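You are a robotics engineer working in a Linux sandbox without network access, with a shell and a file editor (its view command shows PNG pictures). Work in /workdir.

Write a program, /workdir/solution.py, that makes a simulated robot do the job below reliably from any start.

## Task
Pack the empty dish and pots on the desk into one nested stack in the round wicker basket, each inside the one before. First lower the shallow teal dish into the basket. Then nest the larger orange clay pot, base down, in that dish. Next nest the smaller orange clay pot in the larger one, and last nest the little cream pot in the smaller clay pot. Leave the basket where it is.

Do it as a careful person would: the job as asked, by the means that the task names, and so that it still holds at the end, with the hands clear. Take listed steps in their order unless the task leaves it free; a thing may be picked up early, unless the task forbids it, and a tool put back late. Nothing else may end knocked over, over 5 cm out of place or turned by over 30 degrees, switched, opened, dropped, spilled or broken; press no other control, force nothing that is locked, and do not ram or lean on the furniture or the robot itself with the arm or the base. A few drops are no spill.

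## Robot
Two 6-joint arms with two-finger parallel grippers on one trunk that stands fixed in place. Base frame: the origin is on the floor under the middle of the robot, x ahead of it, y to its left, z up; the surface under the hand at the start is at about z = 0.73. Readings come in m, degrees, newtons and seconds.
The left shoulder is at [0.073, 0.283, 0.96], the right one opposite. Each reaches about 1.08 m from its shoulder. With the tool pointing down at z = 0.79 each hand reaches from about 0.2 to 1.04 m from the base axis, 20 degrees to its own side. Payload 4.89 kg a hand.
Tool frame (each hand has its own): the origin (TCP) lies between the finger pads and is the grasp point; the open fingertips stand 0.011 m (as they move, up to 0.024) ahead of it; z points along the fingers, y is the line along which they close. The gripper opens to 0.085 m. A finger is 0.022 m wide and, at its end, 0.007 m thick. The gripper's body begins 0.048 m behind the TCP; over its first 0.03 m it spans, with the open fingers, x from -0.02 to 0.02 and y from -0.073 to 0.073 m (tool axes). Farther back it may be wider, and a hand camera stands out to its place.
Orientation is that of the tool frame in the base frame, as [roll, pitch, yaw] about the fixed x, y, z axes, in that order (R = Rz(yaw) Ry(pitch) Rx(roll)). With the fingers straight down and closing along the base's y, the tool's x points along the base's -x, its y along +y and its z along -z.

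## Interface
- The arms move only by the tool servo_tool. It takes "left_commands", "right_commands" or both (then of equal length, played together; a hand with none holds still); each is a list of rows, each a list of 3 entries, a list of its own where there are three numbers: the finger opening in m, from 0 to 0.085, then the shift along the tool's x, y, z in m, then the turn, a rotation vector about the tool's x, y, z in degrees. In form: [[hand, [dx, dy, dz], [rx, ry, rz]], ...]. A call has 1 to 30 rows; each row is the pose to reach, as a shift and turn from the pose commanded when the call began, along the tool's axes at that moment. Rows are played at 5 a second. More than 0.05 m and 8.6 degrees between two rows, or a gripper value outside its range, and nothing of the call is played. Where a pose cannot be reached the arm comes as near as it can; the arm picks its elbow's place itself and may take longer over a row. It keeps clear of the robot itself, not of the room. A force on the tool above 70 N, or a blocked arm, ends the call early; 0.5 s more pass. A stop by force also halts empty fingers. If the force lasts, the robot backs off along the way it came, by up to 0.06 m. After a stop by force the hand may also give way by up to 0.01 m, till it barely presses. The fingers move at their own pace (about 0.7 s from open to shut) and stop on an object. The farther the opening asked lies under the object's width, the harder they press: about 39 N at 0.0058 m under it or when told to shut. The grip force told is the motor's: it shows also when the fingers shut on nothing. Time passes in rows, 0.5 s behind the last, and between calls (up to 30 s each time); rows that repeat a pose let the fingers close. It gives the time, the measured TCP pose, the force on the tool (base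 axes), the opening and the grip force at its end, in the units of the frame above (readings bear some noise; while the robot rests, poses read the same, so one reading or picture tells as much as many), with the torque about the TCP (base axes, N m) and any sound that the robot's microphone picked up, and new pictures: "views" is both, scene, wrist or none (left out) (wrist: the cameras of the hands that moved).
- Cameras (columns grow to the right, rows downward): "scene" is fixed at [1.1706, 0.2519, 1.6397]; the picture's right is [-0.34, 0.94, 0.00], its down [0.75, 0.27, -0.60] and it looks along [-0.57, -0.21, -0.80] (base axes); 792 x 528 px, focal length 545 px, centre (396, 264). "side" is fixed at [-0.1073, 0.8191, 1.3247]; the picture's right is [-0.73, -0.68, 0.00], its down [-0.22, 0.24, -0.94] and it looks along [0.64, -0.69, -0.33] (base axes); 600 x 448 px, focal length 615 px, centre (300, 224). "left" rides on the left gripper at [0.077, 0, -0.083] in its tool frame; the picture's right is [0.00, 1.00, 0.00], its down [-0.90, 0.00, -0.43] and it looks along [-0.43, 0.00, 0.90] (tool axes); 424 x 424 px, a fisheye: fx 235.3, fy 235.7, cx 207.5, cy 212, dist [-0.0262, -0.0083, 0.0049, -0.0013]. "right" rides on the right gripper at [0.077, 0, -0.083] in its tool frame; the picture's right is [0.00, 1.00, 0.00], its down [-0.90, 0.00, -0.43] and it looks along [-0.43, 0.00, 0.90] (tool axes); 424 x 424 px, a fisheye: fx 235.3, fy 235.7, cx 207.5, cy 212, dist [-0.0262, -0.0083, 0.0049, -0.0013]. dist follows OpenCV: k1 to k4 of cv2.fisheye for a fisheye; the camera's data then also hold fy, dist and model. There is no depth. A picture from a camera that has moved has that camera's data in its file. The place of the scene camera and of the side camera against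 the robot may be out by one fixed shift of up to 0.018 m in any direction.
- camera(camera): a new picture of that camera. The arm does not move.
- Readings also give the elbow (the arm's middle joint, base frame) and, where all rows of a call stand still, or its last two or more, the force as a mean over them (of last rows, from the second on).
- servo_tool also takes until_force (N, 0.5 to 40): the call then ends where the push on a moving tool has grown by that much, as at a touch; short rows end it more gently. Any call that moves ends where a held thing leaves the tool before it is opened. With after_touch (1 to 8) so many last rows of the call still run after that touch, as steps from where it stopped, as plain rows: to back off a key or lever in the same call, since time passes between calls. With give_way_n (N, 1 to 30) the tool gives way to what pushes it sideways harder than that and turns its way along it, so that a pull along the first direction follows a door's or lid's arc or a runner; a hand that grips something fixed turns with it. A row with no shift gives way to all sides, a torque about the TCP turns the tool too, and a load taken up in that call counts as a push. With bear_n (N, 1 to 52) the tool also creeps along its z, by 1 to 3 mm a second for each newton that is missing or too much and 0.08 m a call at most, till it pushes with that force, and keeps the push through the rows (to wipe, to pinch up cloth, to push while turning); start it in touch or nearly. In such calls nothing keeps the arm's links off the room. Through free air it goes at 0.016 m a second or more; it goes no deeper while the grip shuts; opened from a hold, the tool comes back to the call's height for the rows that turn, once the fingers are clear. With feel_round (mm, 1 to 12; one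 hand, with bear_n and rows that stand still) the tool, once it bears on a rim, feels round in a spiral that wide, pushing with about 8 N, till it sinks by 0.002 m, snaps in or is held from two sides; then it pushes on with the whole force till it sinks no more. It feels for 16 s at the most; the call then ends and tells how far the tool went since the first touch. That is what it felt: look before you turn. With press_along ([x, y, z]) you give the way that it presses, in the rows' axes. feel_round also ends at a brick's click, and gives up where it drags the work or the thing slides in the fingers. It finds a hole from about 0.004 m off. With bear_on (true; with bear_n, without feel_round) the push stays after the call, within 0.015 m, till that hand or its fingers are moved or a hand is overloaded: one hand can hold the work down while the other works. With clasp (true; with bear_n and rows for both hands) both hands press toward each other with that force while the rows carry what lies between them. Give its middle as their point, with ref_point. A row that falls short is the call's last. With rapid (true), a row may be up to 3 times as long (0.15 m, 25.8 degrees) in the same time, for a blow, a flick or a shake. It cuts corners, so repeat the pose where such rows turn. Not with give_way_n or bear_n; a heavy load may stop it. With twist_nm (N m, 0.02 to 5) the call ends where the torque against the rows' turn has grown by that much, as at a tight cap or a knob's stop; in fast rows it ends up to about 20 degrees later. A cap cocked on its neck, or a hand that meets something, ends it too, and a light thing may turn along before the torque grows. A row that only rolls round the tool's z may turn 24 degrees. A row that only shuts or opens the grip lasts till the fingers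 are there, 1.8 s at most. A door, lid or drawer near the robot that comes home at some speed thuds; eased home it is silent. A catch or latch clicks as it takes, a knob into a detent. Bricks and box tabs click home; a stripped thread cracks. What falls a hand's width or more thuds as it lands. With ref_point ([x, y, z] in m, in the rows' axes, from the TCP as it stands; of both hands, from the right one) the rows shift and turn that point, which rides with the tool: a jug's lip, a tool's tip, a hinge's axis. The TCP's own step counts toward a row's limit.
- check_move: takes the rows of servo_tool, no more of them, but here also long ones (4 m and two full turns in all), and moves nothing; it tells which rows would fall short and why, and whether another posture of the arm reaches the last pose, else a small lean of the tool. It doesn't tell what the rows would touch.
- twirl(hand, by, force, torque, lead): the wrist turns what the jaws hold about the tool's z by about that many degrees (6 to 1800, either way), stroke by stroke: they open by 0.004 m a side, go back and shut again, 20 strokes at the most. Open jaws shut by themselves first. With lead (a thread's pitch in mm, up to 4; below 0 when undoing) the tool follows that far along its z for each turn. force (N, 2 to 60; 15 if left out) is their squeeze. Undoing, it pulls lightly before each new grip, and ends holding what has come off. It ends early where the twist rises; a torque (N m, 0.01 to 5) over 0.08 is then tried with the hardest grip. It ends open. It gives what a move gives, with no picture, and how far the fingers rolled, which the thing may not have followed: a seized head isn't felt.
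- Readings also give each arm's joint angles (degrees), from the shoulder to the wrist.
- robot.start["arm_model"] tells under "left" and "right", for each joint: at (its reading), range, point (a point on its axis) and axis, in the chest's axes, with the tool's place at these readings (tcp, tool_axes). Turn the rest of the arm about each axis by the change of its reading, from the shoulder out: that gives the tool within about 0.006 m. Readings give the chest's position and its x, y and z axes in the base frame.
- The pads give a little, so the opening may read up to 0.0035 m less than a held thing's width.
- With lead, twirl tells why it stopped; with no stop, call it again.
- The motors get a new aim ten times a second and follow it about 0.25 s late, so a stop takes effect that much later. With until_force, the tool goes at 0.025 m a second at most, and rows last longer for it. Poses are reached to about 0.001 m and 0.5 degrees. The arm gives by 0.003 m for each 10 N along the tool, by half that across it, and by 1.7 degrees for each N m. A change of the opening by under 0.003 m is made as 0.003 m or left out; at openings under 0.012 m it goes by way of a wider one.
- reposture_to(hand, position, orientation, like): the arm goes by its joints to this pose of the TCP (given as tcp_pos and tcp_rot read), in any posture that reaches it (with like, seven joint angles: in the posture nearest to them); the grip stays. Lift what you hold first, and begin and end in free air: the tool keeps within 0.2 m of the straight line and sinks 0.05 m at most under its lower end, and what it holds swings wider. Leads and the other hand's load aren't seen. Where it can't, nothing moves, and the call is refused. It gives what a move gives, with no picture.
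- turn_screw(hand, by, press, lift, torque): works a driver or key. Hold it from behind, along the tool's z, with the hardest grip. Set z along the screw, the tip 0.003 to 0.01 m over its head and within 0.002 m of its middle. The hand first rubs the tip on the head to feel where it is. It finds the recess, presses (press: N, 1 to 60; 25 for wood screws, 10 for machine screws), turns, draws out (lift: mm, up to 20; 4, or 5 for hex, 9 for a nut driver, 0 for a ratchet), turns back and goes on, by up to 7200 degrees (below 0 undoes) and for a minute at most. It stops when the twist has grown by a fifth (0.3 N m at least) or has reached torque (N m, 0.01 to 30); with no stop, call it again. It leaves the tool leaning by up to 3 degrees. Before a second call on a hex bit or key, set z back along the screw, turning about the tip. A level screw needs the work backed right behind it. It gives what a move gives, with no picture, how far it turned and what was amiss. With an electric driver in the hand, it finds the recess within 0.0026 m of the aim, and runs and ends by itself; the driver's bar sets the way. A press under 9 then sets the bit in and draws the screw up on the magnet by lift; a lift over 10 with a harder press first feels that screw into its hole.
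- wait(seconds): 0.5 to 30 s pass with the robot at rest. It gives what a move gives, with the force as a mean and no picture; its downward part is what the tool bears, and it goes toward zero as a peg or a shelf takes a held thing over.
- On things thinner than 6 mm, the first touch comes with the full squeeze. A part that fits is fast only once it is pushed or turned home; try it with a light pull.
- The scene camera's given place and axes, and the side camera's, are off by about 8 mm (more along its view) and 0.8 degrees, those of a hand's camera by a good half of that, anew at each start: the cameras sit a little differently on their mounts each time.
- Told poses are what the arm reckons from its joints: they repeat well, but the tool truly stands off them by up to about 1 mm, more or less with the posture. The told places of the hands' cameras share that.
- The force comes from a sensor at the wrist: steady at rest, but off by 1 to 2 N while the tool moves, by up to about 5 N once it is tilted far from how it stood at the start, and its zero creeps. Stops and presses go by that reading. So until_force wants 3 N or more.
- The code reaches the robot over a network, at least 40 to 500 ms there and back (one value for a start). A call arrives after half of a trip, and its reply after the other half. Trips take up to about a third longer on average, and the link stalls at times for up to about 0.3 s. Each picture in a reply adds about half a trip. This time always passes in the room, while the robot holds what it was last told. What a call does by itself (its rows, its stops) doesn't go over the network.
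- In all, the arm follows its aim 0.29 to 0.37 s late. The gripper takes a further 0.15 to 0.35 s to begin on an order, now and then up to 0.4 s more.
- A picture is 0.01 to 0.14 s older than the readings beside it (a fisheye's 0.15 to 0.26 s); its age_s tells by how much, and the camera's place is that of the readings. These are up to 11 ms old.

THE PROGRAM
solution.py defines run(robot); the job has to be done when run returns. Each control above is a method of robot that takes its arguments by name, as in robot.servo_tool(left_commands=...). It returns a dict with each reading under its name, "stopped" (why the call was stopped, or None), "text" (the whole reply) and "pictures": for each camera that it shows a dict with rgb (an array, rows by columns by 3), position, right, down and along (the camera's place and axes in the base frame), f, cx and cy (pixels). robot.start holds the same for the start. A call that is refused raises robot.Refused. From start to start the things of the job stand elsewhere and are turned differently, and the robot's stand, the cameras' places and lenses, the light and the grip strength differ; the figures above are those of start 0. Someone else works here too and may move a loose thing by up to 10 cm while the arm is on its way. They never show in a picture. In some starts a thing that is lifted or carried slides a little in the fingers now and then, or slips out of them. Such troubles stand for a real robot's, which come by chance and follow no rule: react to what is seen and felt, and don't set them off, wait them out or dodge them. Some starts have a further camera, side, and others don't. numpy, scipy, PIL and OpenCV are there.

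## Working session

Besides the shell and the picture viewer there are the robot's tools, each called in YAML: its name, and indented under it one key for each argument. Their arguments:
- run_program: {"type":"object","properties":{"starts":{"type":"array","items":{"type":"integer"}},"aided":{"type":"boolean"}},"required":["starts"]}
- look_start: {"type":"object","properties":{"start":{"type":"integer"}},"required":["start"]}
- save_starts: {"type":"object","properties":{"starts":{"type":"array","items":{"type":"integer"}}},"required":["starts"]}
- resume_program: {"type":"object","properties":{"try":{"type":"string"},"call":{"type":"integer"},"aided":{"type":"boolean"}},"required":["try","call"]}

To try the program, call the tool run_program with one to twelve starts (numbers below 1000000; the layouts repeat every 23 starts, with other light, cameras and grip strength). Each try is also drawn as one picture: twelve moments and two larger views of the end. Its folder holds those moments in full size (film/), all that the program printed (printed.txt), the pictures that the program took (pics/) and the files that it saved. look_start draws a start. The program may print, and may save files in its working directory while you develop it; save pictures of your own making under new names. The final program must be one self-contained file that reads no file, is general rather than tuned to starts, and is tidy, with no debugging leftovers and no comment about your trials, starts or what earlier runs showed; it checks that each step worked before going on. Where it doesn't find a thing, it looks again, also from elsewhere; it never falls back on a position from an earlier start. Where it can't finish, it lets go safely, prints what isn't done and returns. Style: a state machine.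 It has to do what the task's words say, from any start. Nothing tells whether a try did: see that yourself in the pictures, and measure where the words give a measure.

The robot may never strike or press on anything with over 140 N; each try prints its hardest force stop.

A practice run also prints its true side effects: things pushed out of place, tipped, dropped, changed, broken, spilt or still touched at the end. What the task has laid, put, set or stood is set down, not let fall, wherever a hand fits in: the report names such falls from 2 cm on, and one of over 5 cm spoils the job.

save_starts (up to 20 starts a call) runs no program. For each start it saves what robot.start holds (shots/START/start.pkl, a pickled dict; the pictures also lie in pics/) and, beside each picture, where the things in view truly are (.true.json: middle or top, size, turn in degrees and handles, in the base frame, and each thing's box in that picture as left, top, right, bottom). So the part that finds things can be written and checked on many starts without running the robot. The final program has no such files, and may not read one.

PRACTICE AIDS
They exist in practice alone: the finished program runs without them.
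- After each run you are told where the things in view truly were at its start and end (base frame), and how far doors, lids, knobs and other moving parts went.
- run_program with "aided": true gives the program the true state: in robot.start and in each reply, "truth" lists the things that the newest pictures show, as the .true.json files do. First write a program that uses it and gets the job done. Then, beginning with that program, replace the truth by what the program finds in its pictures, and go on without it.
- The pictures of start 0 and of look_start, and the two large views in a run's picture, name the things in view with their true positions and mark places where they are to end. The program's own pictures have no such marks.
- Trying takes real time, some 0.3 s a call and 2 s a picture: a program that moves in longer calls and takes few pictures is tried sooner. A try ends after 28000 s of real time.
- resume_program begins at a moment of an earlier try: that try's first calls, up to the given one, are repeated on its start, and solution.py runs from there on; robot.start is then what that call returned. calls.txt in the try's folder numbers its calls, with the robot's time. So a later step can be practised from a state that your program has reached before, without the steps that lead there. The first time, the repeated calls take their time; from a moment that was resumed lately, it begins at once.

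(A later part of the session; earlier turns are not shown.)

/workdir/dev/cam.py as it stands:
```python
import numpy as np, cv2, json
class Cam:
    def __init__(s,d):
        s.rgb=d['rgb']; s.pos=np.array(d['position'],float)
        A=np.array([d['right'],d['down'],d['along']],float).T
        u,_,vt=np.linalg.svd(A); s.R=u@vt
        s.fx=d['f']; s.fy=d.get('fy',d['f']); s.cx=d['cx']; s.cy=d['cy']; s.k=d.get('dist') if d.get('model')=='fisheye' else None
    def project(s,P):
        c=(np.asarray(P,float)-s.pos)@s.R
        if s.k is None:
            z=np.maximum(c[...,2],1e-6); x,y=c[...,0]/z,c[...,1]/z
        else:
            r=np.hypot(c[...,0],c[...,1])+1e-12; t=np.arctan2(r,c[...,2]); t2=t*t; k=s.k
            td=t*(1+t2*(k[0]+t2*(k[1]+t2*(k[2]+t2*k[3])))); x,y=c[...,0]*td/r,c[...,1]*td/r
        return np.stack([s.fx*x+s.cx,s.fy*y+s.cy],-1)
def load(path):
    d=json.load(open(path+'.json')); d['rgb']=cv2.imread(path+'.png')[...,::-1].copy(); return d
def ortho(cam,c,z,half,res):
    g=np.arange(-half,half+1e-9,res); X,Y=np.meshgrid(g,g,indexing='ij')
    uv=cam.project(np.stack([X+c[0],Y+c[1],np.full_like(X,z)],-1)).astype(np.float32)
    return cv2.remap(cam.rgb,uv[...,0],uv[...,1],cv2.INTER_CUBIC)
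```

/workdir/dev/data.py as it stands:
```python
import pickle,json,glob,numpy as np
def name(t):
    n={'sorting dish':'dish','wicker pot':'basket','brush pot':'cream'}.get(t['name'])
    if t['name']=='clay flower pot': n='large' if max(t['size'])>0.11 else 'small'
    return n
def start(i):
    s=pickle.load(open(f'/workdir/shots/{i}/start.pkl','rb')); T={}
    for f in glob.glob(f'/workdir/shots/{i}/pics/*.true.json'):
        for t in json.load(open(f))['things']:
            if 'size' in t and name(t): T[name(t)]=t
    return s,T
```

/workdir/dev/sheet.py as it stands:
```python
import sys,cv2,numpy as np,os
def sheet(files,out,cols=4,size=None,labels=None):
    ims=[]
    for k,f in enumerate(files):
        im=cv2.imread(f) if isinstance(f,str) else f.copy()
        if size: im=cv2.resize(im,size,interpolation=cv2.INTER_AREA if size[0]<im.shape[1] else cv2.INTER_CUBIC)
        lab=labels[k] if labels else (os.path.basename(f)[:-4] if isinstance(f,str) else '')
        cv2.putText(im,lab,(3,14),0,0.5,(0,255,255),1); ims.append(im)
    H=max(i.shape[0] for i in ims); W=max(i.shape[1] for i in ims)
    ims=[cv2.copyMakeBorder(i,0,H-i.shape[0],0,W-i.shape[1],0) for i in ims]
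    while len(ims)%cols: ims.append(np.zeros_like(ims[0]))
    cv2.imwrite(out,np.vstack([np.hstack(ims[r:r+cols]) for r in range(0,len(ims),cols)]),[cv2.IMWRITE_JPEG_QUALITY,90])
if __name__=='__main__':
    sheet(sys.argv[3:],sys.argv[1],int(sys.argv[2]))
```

View /workdir/runs/018_start103/film.png

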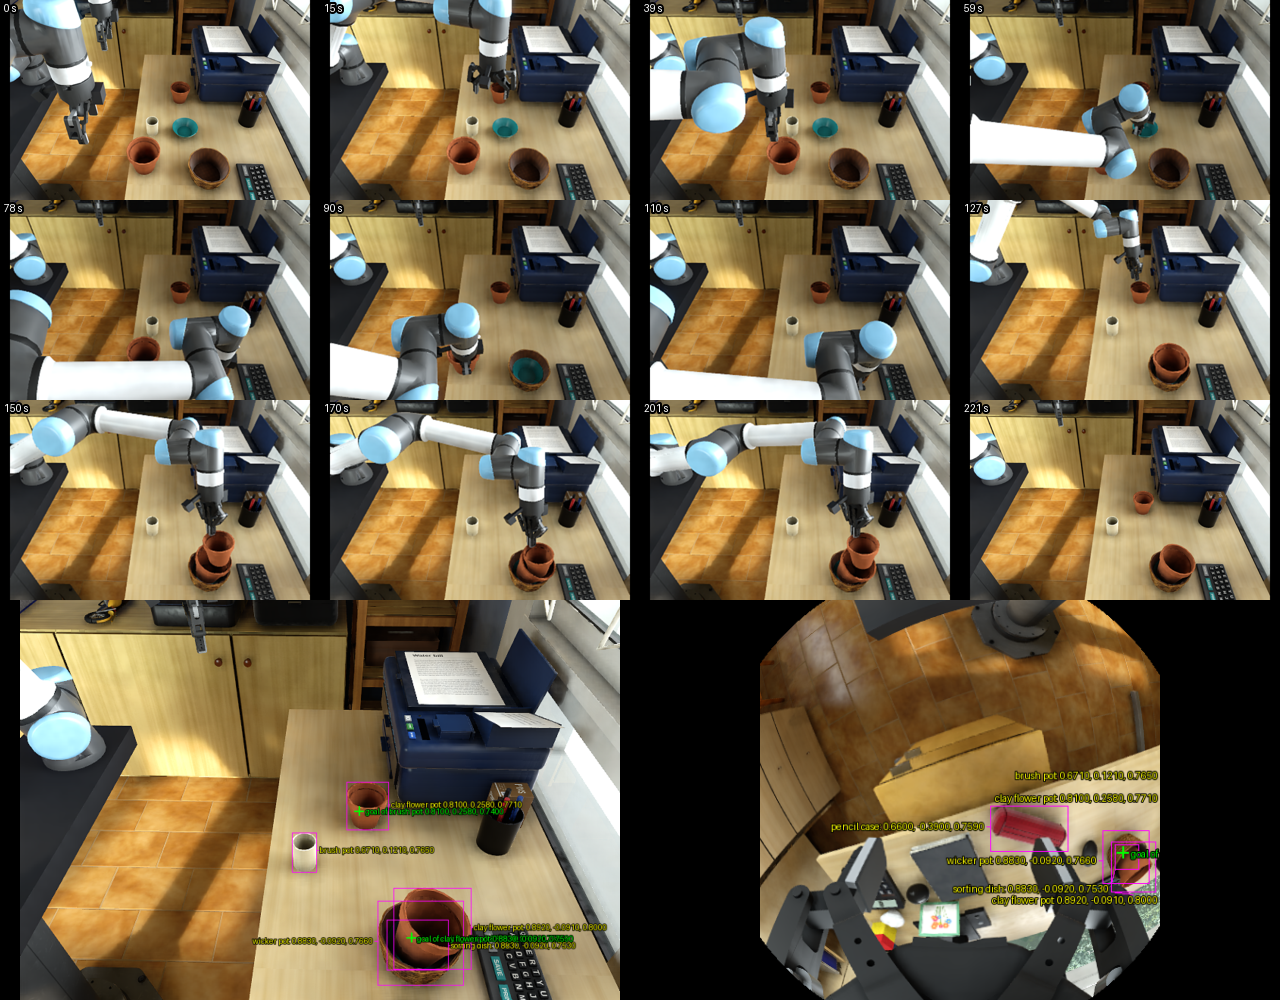

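```bash
cd /workdir && for s in 105 109 108; do echo == $s; sed -n '/check    L/,$p' runs/018_start$s/log.txt | head -22 | cut -c1-210; done
```

```text
== 105
 54 119.2 check    L [0.865, -0.022, 0.801] t2 err[1, 1, -2] t2 q1.00/0.91 | D [0.865, -0.023, 0.753] t0 err[1, 1, -1] t0 w31.5 f[1, 0, 0] 
 54 119.2 plan      w31.5 f[1, 0, 0] left cost 0.46 side -1 tooltilt 15 roll 4 hosts 3
 59 132.4 approach S [0.755, 0.343, 0.771] t0 err[0, 0, 0] t0 q1.00/0.87 w30.0 f[0, 0, 0] 
 61 137.0 grip     S [0.753, 0.343, 0.771] t0 err[2, 0, 0] t0 w10.7 f[1, -1, 1] 
 63 139.0 lift     S [0.752, 0.345, 0.794] t4 err[0, -1, -1] t4 q0.96/0.74 w10.7 f[0, 0, -2] 
 64 144.8 carry    S [0.867, -0.02, 0.91] t2 err[0, -1, 0] t2 w10.7 f[0, -1, -2] 
 66 146.6 aim      S [0.866, -0.021, 0.909] t2 err[0, 0, 0] t2 q0.95/0.33 | L [0.865, -0.022, 0.801] t2 err[0, 1, -2] t2 q1.00/0.60 w10.7 f[0, 0, -1] 
 67 150.6 lower    S [0.866, -0.021, 0.831] t2 err[-1, 0, 0] t2 | L [0.865, -0.022, 0.801] t2 err[0, 1, -2] t2 w10.7 f[0, 0, -1] dz 25.7
 70 156.9 release  S [0.865, -0.015, 0.796] t17 err[0, -6, 35] t2 | L [0.865, -0.014, 0.799] t17 err[0, -7, 0] t2 w23.1 f[0, -1, 0] 
 71 156.9 check    S [0.865, -0.015, 0.796] t17 err[-2, 4, 0] t10 q0.94/1.00 | L [0.865, -0.014, 0.799] t17 err[0, 12, 0] t2 q0.79/0.71 w23.1 f[0, -1, 0] 
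 71 156.9 plan      w23.1 f[0, -1, 0] left cost 0.30 side 1 tooltilt 10 roll -2 hosts 4
 75 163.0 approach C [0.69, 0.153, 0.765] t0 err[0, 0, 0] t0 q0.94/1.00 w78.3 f[0, 1, 0] 
 77 168.0 grip     C [0.69, 0.153, 0.765] t0 err[0, 0, 0] t0 w49.6 f[-1, 1, 1] 
 79 169.9 lift     C [0.69, 0.153, 0.79] t0 err[0, 0, 1] t1 q0.93/0.64 w49.6 f[0, 0, -3] 
 80 174.8 carry    C [0.863, -0.011, 0.903] t10 err[0, 0, 1] t10 w49.6 f[0, 0, -1] 
 82 176.4 aim      C [0.863, -0.011, 0.903] t10 err[0, 0, 1] t11 q0.96/0.64 | S [0.865, -0.015, 0.796] t17 err[-3, 3, 0] t10 q0.80/0.68 w49.6 f[0, 0, -1] 
cream pot: it caught on the way down
 84 181.2 lower    C [0.863, -0.011, 0.904] t11 err[-1, 1, 1] t11 | S [0.865, -0.015, 0.796] t17 err[-3, 3, 0] t10 w49.6 f[0, 0, -2] dz 108.4
 86 182.9 aim      C [0.863, -0.012, 0.903] t10 err[-1, 0, 1] t11 q0.95/0.62 | S [0.865, -0.015, 0.796] t17 err[-3, 3, 0] t10 q0.78/0.68 w49.6 f[0, 0, -2] 
cream pot: it caught on the way down
 88 186.5 lower    C [0.862, -0.011, 0.903] t10 err[0, 0, 2] t11 | S [0.865, -0.015, 0.796] t17 err[-3, 3, 0] t10 w49.6 f[0, 0, -3] dz 107.9
 90 188.1 aim      C [0.863, -0.013, 0.903] t10 err[-1, 1, 1] t10 q0.93/0.62 | S [0.865, -0.015, 0.796] t17 err[-3, 3, 0] t10 q0.78/0.68 w49.6 f[0, 0, -2] 
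== 109
 54 136.4 check    L [0.904, -0.037, 0.801] t1 err[3, -1, -2] t1 q1.00/0.92 | D [0.904, -0.038, 0.753] t0 err[2, -1, -2] t0 w31.6 f[0, 0, 0] 
 54 136.4 plan      w31.6 f[0, 0, 0] right cost 0.25 side 1 tooltilt 15 roll 9 hosts 3
 58 143.4 approach S [0.69, 0.2, 0.771] t0 err[2, 0, 0] t0 q1.00/0.89 w31.6 f[0, 0, 0] 
 60 149.1 grip     S [0.691, 0.2, 0.771] t0 err[1, 0, 0] t0 w8.1 f[-1, 1, 1] 
 62 151.3 lift     S [0.691, 0.199, 0.794] t2 err[2, 1, -1] t2 q0.99/0.74 w8.1 f[0, 0, -2] 
 63 157.3 carry    S [0.905, -0.037, 0.91] t1 err[2, -1, -1] t1 w8.1 f[0, 0, -2] 
 65 159.6 aim      S [0.904, -0.037, 0.91] t1 err[3, -1, -1] t1 q0.97/0.32 | L [0.904, -0.037, 0.801] t1 err[3, -1, -2] t1 q1.00/0.62 w8.1 f[0, 0, -2] 
 66 164.4 lower    S [0.904, -0.038, 0.832] t0 err[3, 0, -1] t1 | L [0.904, -0.037, 0.801] t1 err[3, -1, -2] t1 w8.1 f[0, 0, -3] dz 25.0
 69 171.7 release  S [0.897, -0.048, 0.806] t16 err[10, 10, 25] t1 | L [0.899, -0.045, 0.8] t16 err[8, 7, -1] t1 w20.4 f[0, 0, -1] 
 70 171.7 check    S [0.897, -0.048, 0.806] t16 err[-1, -6, -2] t8 q1.00/1.00 | L [0.899, -0.045, 0.8] t16 err[-4, -11, -1] t1 q0.80/0.74 w20.4 f[0, 0, -1] 
 70 171.7 plan      w20.4 f[0, 0, -1] right cost 0.33 side 1 tooltilt 10 roll -2 hosts 4
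 74 180.3 approach C [0.793, 0.128, 0.765] t0 err[2, -1, 0] t0 q0.97/1.00 w78.4 f[0, 0, 0] 
 76 185.9 grip     C [0.793, 0.127, 0.765] t0 err[2, 0, 0] t0 w50.1 f[0, 0, 0] 
 78 188.1 lift     C [0.793, 0.127, 0.79] t0 err[2, 0, -1] t1 q1.00/0.64 w50.1 f[0, 0, -3] 
 79 193.3 carry    C [0.895, -0.053, 0.904] t7 err[1, -1, 0] t8 w50.1 f[0, 0, -3] 
 81 195.6 aim      C [0.895, -0.052, 0.904] t7 err[1, -1, 0] t8 q0.96/0.62 | S [0.897, -0.048, 0.806] t16 err[-1, -5, -2] t8 q1.00/0.62 w50.1 f[0, 0, -3] 
 82 199.6 lower    C [0.894, -0.053, 0.831] t7 err[1, 0, 0] t8 | S [0.896, -0.047, 0.806] t16 err[0, -6, -2] t8 w50.1 f[0, 0, -2] dz 25.6
 85 206.6 release  C [0.895, -0.048, 0.806] t17 err[0, -5, 25] t8 | S [0.895, -0.047, 0.805] t17 err[1, -6, -1] t8 w56.4 f[1, 0, -1] 
cream pot: it sits askew
 88 209.0 check    C [0.895, -0.048, 0.806] t17 err[-1, -3, 2] t13 q0.99/1.00 | S [0.895, -0.047, 0.805] t17 err[1, -5, -1] t8 w56.4 f[0, 0, -1] 
 88 209.0 plan      w56.4 f[0, 0, -1] right cost 0.46 side 1 tooltilt 22 roll 5 hosts 4
 92 215.3 approach C [0.895, -0.048, 0.806] t17 err[0, -2, 1] t16 q0.99/1.00 w78.4 f[0, 1, 0] 
== 108
 55 126.1 check    L [0.748, 0.008, 0.801] t1 err[3, 0, -1] t1 q1.00/0.91 | D [0.748, 0.007, 0.753] t0 err[3, 0, -2] t0 w30.5 f[0, 0, 0] 
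 55 126.1 plan      w30.5 f[0, 0, 0] left cost 0.01 side 1 tooltilt 15 roll 5 hosts 3
 59 132.8 approach S [0.623, 0.34, 0.771] t0 err[3, 0, 0] t0 q1.00/0.87 w30.5 f[1, 1, 1] 
 61 138.1 grip     S [0.628, 0.339, 0.772] t1 err[-2, 1, -1] t0 w8.9 f[-1, 0, 2] 
 63 140.2 lift     S [0.628, 0.337, 0.794] t4 err[2, 1, 0] t3 q0.96/0.70 w8.9 f[0, 0, -2] 
 64 145.9 carry    S [0.748, 0.007, 0.91] t2 err[2, 0, 0] t1 w8.4 f[0, 0, -1] 
 66 147.7 aim      S [0.748, 0.008, 0.911] t2 err[3, 0, 0] t1 q0.92/0.31 | L [0.748, 0.008, 0.801] t1 err[3, 0, -1] t1 q1.00/0.66 w8.4 f[0, 0, -2] 
 67 151.8 lower    S [0.748, 0.009, 0.833] t2 err[3, 0, 0] t1 | L [0.748, 0.008, 0.801] t1 err[3, 0, -1] t1 w8.4 f[0, 0, -2] dz 26.2
 70 158.4 release  S [0.746, 0.008, 0.808] t3 err[5, 1, 25] t1 | L [0.747, 0.007, 0.801] t3 err[4, 1, -1] t1 w20.9 f[0, 0, 0] 
 71 158.4 check    S [0.746, 0.008, 0.808] t3 err[2, 0, 1] t3 q1.00/1.00 | L [0.747, 0.007, 0.801] t3 err[0, -1, -1] t1 q1.00/0.86 w20.9 f[0, 0, 0] 
 71 158.4 plan      w20.9 f[0, 0, 0] right cost 0.29 side 1 tooltilt 0 roll -46 hosts 4
 76 172.3 approach C [0.729, -0.118, 0.765] t0 err[1, 1, 0] t0 q0.96/1.00 w78.0 f[0, 0, 0] 
 78 177.4 grip     C [0.729, -0.118, 0.765] t0 err[1, 1, 0] t0 w50.9 f[0, 0, 0] 
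 80 179.4 lift     C [0.729, -0.118, 0.79] t0 err[1, 1, 1] t2 q0.80/0.64 w50.9 f[-1, 0, -3] 
 81 184.4 carry    C [0.747, 0.008, 0.904] t1 err[1, 0, 0] t3 w50.9 f[0, 0, -2] 
 83 186.3 aim      C [0.738, 0.005, 0.904] t1 err[0, 0, 1] t3 q0.68/0.67 | S [0.746, 0.008, 0.808] t3 err[-8, -2, 1] t3 q0.46/0.75 w50.9 f[0, 0, -2] 
 85 188.3 aim      C [0.735, 0.005, 0.904] t1 err[1, 0, 1] t2 q0.68/0.65 | S [0.746, 0.008, 0.808] t3 err[-10, -3, 1] t3 q0.46/0.71 w50.9 f[0, 0, -3] 
 86 192.2 lower    C [0.735, 0.005, 0.834] t1 err[1, 0, 1] t2 | S [0.74, 0.006, 0.808] t12 err[-4, -1, 1] t3 w50.9 f[1, 0, -2] dz 25.3
 89 198.7 release  C [0.741, 0.005, 0.808] t12 err[-5, 0, 27] t2 | S [0.741, 0.006, 0.807] t12 err[-5, -1, 2] t3 w57.1 f[0, 0, -1] 
 90 198.7 check    C [0.741, 0.005, 0.808] t12 err[-4, -1, 4] t7 q1.00/1.00 | S [0.741, 0.006, 0.807] t12 err[-5, -2, 2] t3 w57.1 f[0, 0, -1] 
 91 205.3 finish   B [0.747, 0.008, 0.766] t0 err[-14, -8, -1] t0 | D [0.748, 0.007, 0.753] t0 err[-13, -7, -2] t0 | L [0.743, 0.004, 0.8] t12 err[-8, -3, 0] t1 | S [0.741, 0.006, 0.807] t12 err[-5, -2, 2] t3 |
All are nested in the basket.
```

```bash
cd /workdir && for d in runs/013_* runs/014_* runs/015_* runs/018_*; do echo -n "$(basename $d) "; grep -E "^ *[0-9]+ +[0-9.]+ (grip|aim|lower|release) +S" $d/log.txt | awk '{printf "%s:", $3; for(i=4;i<=NF;i++){ if($i ~ /^w[0-9]/) printf "%s ", $i; if ($i=="dz") printf "dz%s ", $(i+1)} }' | cut -c1-100 | tr '\n' ' '; grep -E "^ *[0-9]+ +[0-9.]+ (lower|release) +S" $d/log.txt | tail -2 | sed -E 's/.*(lower|release) +S \[[^]]*\] (t[0-9]+) .*\| L \[[^]]*\] (t[0-9]+).*/\1 S\2 L\3/' | tr '\n' ' '; echo; done
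```

```text
013_start0 grip:w9.7 aim:w9.2 lower:w9.2 dz15.5 release:w16.8  lower St0 Lt1 release St1 Lt1 
013_start2 grip:w9.1 aim:w8.8 lower:w8.8 dz16.4 release:w16.4  lower St0 Lt0 release St0 Lt0 
013_start3 grip:w4.8 aim:w4.8 lower:w4.8 dz13.6 release:w12.7  lower St1 Lt1 release St3 Lt3 
013_start5 grip:w4.8 aim:w4.4 lower:w4.4 dz17.7 release:w11.9  lower St1 Lt1 release St2 Lt2 
013_start6 grip:w4.9 aim:w4.9 lower:w4.9 dz18.8 release:w12.9  lower St0 Lt1 release St5 Lt5 
013_start7 grip:w4.8 grip:w4.8 grip:w4.8 aim:w4.4 lower:w4.4 dz14.7 release:w12.1  lower St2 Lt1 release St1 Lt1 
013_start8 grip:w8.8 aim:w8.4 lower:w8.4 dz16.9 release:w16.0  lower St1 Lt1 release St2 Lt2 
013_start9 grip:w7.6 aim:w7.3 lower:w7.3 dz14.5 release:w15.7  lower St1 Lt1 release St1 Lt1 
014_start10 grip:w10.0 aim:w9.6 lower:w9.6 dz16.0 release:w17.2  lower St0 Lt1 release St2 Lt2 
014_start11 grip:w5.2 grip:w4.8 aim:w4.8 lower:w4.8 dz17.3 release:w12.8  lower St0 Lt1 release St4 Lt4 
014_start12 grip:w4.8 aim:w4.8 aim:w4.8 lower:w4.8 dz13.6 release:w12.7  lower St1 Lt2 release St1 Lt1 
014_start13 grip:w6.6 aim:w6.3 lower:w6.3 dz16.6 release:w14.0  lower St1 Lt1 release St3 Lt3 
014_start14 grip:w4.7 aim:w4.4 lower:w4.4 dz14.0 release:w12.0  lower St3 Lt0 release St1 Lt1 
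014_start15 grip:w5.9 aim:w5.6 lower:w5.6 dz14.0 release:w13.9  lower St1 Lt1 release St2 Lt2 
014_start16 grip:w4.7 aim:w4.7 lower:w4.7 dz13.8 release:w12.7  lower St2 Lt1 release St1 Lt1 
014_start17 grip:w6.8 aim:w6.5 lower:w6.5 dz17.9 release:w13.9  lower St3 Lt2 release St1 Lt1 
014_start18 grip:w7.5 grip:w8.8 aim:w8.2 lower:w8.2 dz14.7 release:w16.3  lower St1 Lt1 release St3 Lt0 
014_start19 grip:w9.2 aim:w9.2 lower:w9.2 dz17.9 release:w17.6  lower St1 Lt2 release St3 Lt3 
014_start20 grip:w4.9 aim:w4.9 lower:w4.9 dz17.1 release:w12.7  lower St2 Lt1 release St1 Lt1 
014_start21 grip:w10.1 aim:w10.1 lower:w10.1 dz18.4 release:w18.0  lower St1 Lt1 release St1 Lt1 
015_start11 grip:w11.6 aim:w11.2 lower:w11.2 dz26.4 release:w19.6  lower St1 Lt1 release St1 Lt1 
015_start15 grip:w11.2 aim:w9.9 lower:w9.9 dz26.0 release:w17.5  lower St0 Lt1 release St3 Lt2 
015_start18 grip:w10.9 aim:w10.5 lower:w10.5 dz25.1 release:w18.7  lower St2 Lt0 release St4 Lt3 
015_start7 grip:w11.2 aim:w4.4 lower:w4.4 dz16.6 release:w12.1  lower St2 Lt1 release St4 Lt4 
018_start100 grip:w12.5 aim:w12.5 lower:w12.0 dz28.5 release:w23.9  lower St6 Lt4 release St2 Lt2 
018_start101 grip:w8.1 aim:w4.3 aim:w4.3 lower:w4.3 dz30.8 release:w15.9  lower St6 Lt2 release St1 Lt1 
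018_start102 grip:w8.0 aim:w4.3 aim:w4.3 lower:w4.3 dz28.0 release:w16.0  lower St6 Lt1 release St3 Lt3 
018_start103 grip:w11.2 aim:w5.0 lower:w4.7 dz104.1 aim:w4.7 aim:w4.7 lower:w5.0 dz104.2 aim:w5.0 lower:w5.0 dz10 lower St11 Lt17 lower St10 Lt17 
018_start104 grip:w13.1 aim:w12.8 lower:w12.8 dz25.5 release:w25.2  lower St3 Lt1 release St7 Lt7 
018_start105 grip:w10.7 aim:w10.7 lower:w10.7 dz25.7 release:w23.1  lower St2 Lt2 release St17 Lt17 
018_start106 grip:w11.2 aim:w11.2 lower:w11.2 dz26.0 release:w23.2  lower St3 Lt0 release St4 Lt3 
018_start107 grip:w11.6 aim:w4.8 aim:w4.8 lower:w4.8 dz25.5 release:w16.8  lower St4 Lt0 release St5 Lt3 
018_start108 grip:w8.9 aim:w8.4 lower:w8.4 dz26.2 release:w20.9  lower St2 Lt1 release St3 Lt3 
018_start109 grip:w8.1 aim:w8.1 lower:w8.1 dz25.0 release:w20.4  lower St0 Lt1 release St16 Lt16 
018_start110 grip:w13.1 aim:w12.7 lower:w12.7 dz28.7 release:w25.3  lower St2 Lt2 release St0 Lt0 
018_start111 grip:w12.4 aim:w12.4 lower:w12.4 dz26.0 release:w24.8  lower St1 Lt2 release St5 Lt5 
```

```bash
cd /workdir && cat dev/xlib.py; for f in dev/x[1-6].py; do echo "--- $f"; head -c 700 $f; done; cat dev/lib.py | head -60
```

```text
import numpy as np, cv2, pickle, time
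from scipy.spatial.transform import Rotation as Rot

def unit(v):
    v=np.asarray(v,float); return v/np.linalg.norm(v)
def rz(d): return Rot.from_euler('z',d,degrees=True).as_matrix()
DOWN=np.diag([-1.,1.,-1.])
def tool(yaw=0,lean_x=0,lean_y=0):
    return rz(yaw)@DOWN@Rot.from_rotvec([lean_x,lean_y,0],degrees=True).as_matrix()
class Arm:
    def __init__(s,robot,side):
        s.robot=robot; s.side=side; s.grip=0.085; s.take(robot.start)
    def take(s,r):
        s.r=r
        s.p=np.array(r[s.side+'_tcp_pos'],float)
        s.R=Rot.from_euler('xyz',r[s.side+'_tcp_rot'],degrees=True).as_matrix()
        s.f=np.array(r[s.side+'_contact_force']); s.m=np.array(r[s.side+'_moment']); s.w=r[s.side+'_gripper_width']; s.gf=r[s.side+'_gripper_force']; s.q=r[s.side+'_joint angles']
        return r
    def rows(s,way,step=0.04,turn=7.5):
        rows=[]; p,R=s.p,s.R
        for p1,R1 in way:
            p1=np.asarray(p1,float); R1=R if R1 is None else R1
            rv=Rot.from_matrix(R.T@R1).as_rotvec()
            n=max(1,int(np.ceil(max(np.linalg.norm(p1-p)/step,np.degrees(np.linalg.norm(rv))/turn))))
            for k in range(1,n+1):
                pk=p+(p1-p)*k/n; Rk=R@Rot.from_rotvec(rv*k/n).as_matrix()
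                rows.append([s.grip,(s.R.T@(pk-s.p)).tolist(),Rot.from_matrix(s.R.T@Rk).as_rotvec(degrees=True).tolist()])
            p,R=p1,R1
        return rows
    def go(s,p,R=None,grip=None,step=0.04,turn=7.5,views='none',hold=0,**kw):
        if grip is not None: s.grip=grip
        R=s.R if R is None else R
        while True:
            rows=s.rows([(p,R)],step,turn)
            last=len(rows)+hold<=30
            rows=rows+[rows[-1]]*hold if last else rows[:max(1,min(30,len(rows)-1))]
            r=s.take(s.robot.servo_tool(**{s.side+'_commands':rows},views=views if last else 'none',**kw))
            if last or r['stopped']: return r
    def fingers(s,w,n=5,views='none'):
        s.grip=w
        return s.take(s.robot.servo_tool(**{s.side+'_commands':[[w,[0,0,0],[0,0,0]]]*n},views=views))
    def say(s,tag):
        print(tag,'t',s.r['clock'],'p',s.p.round(4),'rot',s.r[s.side+'_tcp_rot'],'f',s.f,'m',s.m,'w',s.w,'gf',s.gf,'stop',s.r['stopped'])
def truth(r):
    out={}
    for t in r['truth'] if isinstance(r['truth'],list) else r['truth']['things']:
        if 'size' not in t: continue
        n={'sorting dish':'dish','wicker pot':'basket','brush pot':'cream'}.get(t['name'])
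        if t['name']=='clay flower pot': n='large' if max(t['size'])>0.11 else 'small'
        if n: out[n]=t
    return out
Z=np.array([0,0,1.])
def tip(w): return 0.011+np.sqrt(0.0575**2-(0.037-(0.0854-w)/2)**2)-0.044
def hd(deg): return np.array([np.cos(np.radians(deg)),np.sin(np.radians(deg)),0])
def leaned(yaw,head,lean):
    # tool points down and toward heading `head`
    ax=np.cross(-Z,hd(head)); return Rot.from_rotvec(ax*lean,degrees=True).as_matrix()@tool(yaw)
def show(robot,n=None,cam='scene'):
    T=truth(robot.camera(camera=cam))
    for k,t in T.items():
        if n is None or k in n: print('   ',k,t['centre'],'tilt',t['tilt'],t['foot_top_z'],t['size'])
    return T
def tr(robot):
    return truth(robot.check_move(left_commands=[[0.08,[0,0,0],[0,0,0]]]))
def st(robot,tag,*names):
    T=tr(robot); print(tag,' | '.join('%s %s tilt %s'%(n,T[n]['centre'],T[n]['tilt']) for n in names if n in T)); return T
--- dev/x1.py
def run(robot):
    print(robot.start['truth'])
    T=truth(robot.start)
    L=Arm(robot,'left'); Rr=Arm(robot,'right')
    def look(a,n,h=0.06,yaws=(0,),back=0.0):
        c=np.array(T[n]['centre']); top=T[n]['foot_top_z'][1]
        for y in yaws:
            R=tool(y)
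            p=np.array([c[0],c[1],top+h])+R[:,0]*back
            if np.linalg.norm(p[:2]-a.p[:2])>0.08:
                a.go([a.p[0],a.p[1],0.97]); a.go([p[0],p[1],0.97],R)
            r=a.go(p,R,hold=2,views='wrist'); a.say(n)
        return r
    r=look(L,'small',0.06,(0,-80,80)); print(r['text']); print(r.keys())
    look(L,'cream',0.06,(0,-80,80))
    look(L,'basket',0.06,(0,-80,80))
    # touch the floor of the basket --- dev/x2.py
def run(robot):
    L=Arm(robot,'left'); Rr=Arm(robot,'right')
    T=truth(robot.start)
    # spread grip on the small pot
    for lean in (0,25):
        c=np.array(T['small']['centre']); R=leaned(0,0,lean)
        L.go([c[0],c[1],0.90],R,grip=0.045)
        T=show(robot); c=np.array(T['small']['centre']); L.go([c[0],c[1],0.86],R,views='wrist')
        p=np.array([c[0],c[1],0.812-(0.013 if lean==0 else 0.009)])-R[:,2]*tip(0.07)
        L.go(p,step=0.008,until_force=4); L.say('in')
        L.fingers(0.085,7,views='both'); L.say('spread')
        L.go(L.p+[0,0,0.04],step=0.008,hold=3,views='both'); L.say('lifted'); print(L.r['left_mean force']); show(robot,['small'],'side')
        L.go(L.p+[--- dev/x3.py
def tr(robot):
    return truth(robot.check_move(left_commands=[[0.08,[0,0,0],[0,0,0]]]))
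def run(robot):
    L=Arm(robot,'left'); Rr=Arm(robot,'right')
    T=truth(robot.start)
    # spread grip on the dish
    for lean,depth,w in ((0,0.012,0.085),(0,0.018,0.085),(0,0.025,0.085),(20,0.018,0.085)):
        c=np.array(T['dish']['centre']); R=leaned(0,0,lean)
        L.go([c[0],c[1],0.82],R,grip=0.04)
        T=tr(robot); c=np.array(T['dish']['centre'])
        p=np.array([c[0],c[1],0.766-depth])-R[:,2]*0.016
        L.go(p,step=0.008,until_force=4); L.say('in %s %s'%(lean,depth))
        L.fingers(w,7); L.say('spread'); print(tr(robot)['dish'])
        L.go(L.p+[0,0,0.015],step=0.005,hold=3,v--- dev/x4.py
def run(robot):
    L=Arm(robot,'left'); Rr=Arm(robot,'right')
    L.go([0.55,0.10,1.08],tool(0),grip=0.0)
    # right camera looks level along +y
    R=tool(90); R=Rot.from_euler('x',64.5,degrees=True).as_matrix()@R
    Rr.go([0.55,-0.25,1.15],tool(90)); Rr.go([0.55,-0.10,1.14],R); Rr.say('r')
    for yaw,w in ((0,0.0),(90,0.0),(90,0.03),(90,0.085),(-90,0.06)):
        L.go([0.55,0.10,1.04],tool(yaw),grip=w,hold=5); L.say('l'); robot.camera(camera='right'); 
    Rr.go([0.55,-0.02,1.14],R)
    for yaw,w in ((-90,0.0),):
        L.go([0.55,0.06,1.09],tool(yaw),grip=w,hold=5); L.say('l'); robot.camera(camera='right'); 
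--- dev/x5.py
def run(robot):
    L=Arm(robot,'left'); Rr=Arm(robot,'right')
    T=truth(robot.start)
    for n,top,lean,depth,w0,w in (('small',0.812,0,0.013,0.04,0.07),('small',0.812,0,0.013,0.04,0.085),('small',0.812,25,0.011,0.04,0.085),('small',0.812,0,0.025,0.035,0.07),
                                  ('cream',0.80,0,0.022,0.0,0.03),('cream',0.80,0,0.022,0.0,0.045),('cream',0.80,18,0.02,0.0,0.035)):
        c=np.array(T[n]['centre']); R=leaned(0,0,lean)
        L.go([L.p[0],L.p[1],0.88]); L.go([c[0],c[1],0.88],R,grip=w0,hold=3)
        T=tr(robot); c=np.array(T[n]['centre'])
        p=np.array([c[0],c[1],top-depth])-R[:,2]*(0.019 if n=='small' else 0.024)+(np.array([0.003,0,0]) if n=='cream' and l--- dev/x6.py
def run(robot):
    import pickle
    np.set_printoptions(suppress=True,precision=4)
    arms=[Arm(robot,s) for s in ('left','right')]; shots=[]; late=[]
    def park(a): a.move(shift(0.42,0.48*a.outward,1.08)@turn(z=20*a.outward)@DOWN)
    for a in arms: park(a)
    for a in arms:
        o=a.outward
        for x,y,z,yaw in ((0.68,0.22,1.04,-90),(0.82,0.25,1.10,0),(0.74,0.02,1.04,90),(0.64,0.10,1.0,0)):
            p=shift(x,y*o,z)@turn(z=yaw*o)@DOWN
            a.move(p,p,views='wrist'); shots.append((a.side,a.reply)); p0=a.pose; r0=a.reply
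            a.play([a.pose]*4,views='wrist'); late.append((a.side,a.reply))
            g=[cv2.cvtColor(r['pictures'][a.side]['rgb'],cv2.COLOR_RGB2GRAimport sys,glob; sys.path.insert(0,'/workdir/dev')
exec(''.join(open(f).read() for f in sorted(glob.glob('/workdir/dev/src/*.py'))))
from data import start
from cam import load
from sheet import sheet
np.set_printoptions(suppress=True,precision=4,linewidth=200)
V=dict(basket=BASKET,dish=DISH,large=LARGE,small=SMALL,cream=CREAM)
def tool_of(r,side):
    p=shift(*r[f'{side}_tcp_pos']); p[:3,:3]=Rotation.from_euler('xyz',r[f'{side}_tcp_rot'],degrees=True).as_matrix(); return p
def views_of(s):
    return {n:(View(p,np.eye(4),tool_of(s,n),s[n+'_gripper_width']) if n in('left','right') else View(p)) for n,p in s['pictures'].items()}
def draw(view,items,k=2,mask=True):
    im=view.picture['rgb'][...,::-1].copy(); im=cv2.resize(im,None,fx=k,fy=k,interpolation=cv2.INTER_CUBIC)
    if mask:
        c,_=cv2.findContours(cv2.resize((view.clear>0.5).astype(np.uint8),None,fx=k,fy=k),cv2.RETR_LIST,cv2.CHAIN_APPROX_NONE); cv2.drawContours(im,c,-1,(255,0,255),1)
    for it in items:
        v,pose=it[:2]; sunk=it[2] if len(it)>2 else False; others=it[3] if len(it)>3 else {}
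        rows,_=edge_offsets(v,pose,view,0.0015,others,sunk)
        for r in rows:
            u=(view.project(r[:3])+0.5)*k-0.5; ok=r[7]>0.5 and abs(r[6])<1.8*r[8]
            cv2.circle(im,(int(u[0]*8),int(u[1]*8)),8,(0,255,0) if ok else (255,0,0),-1,cv2.LINE_AA,3)
    return im
```

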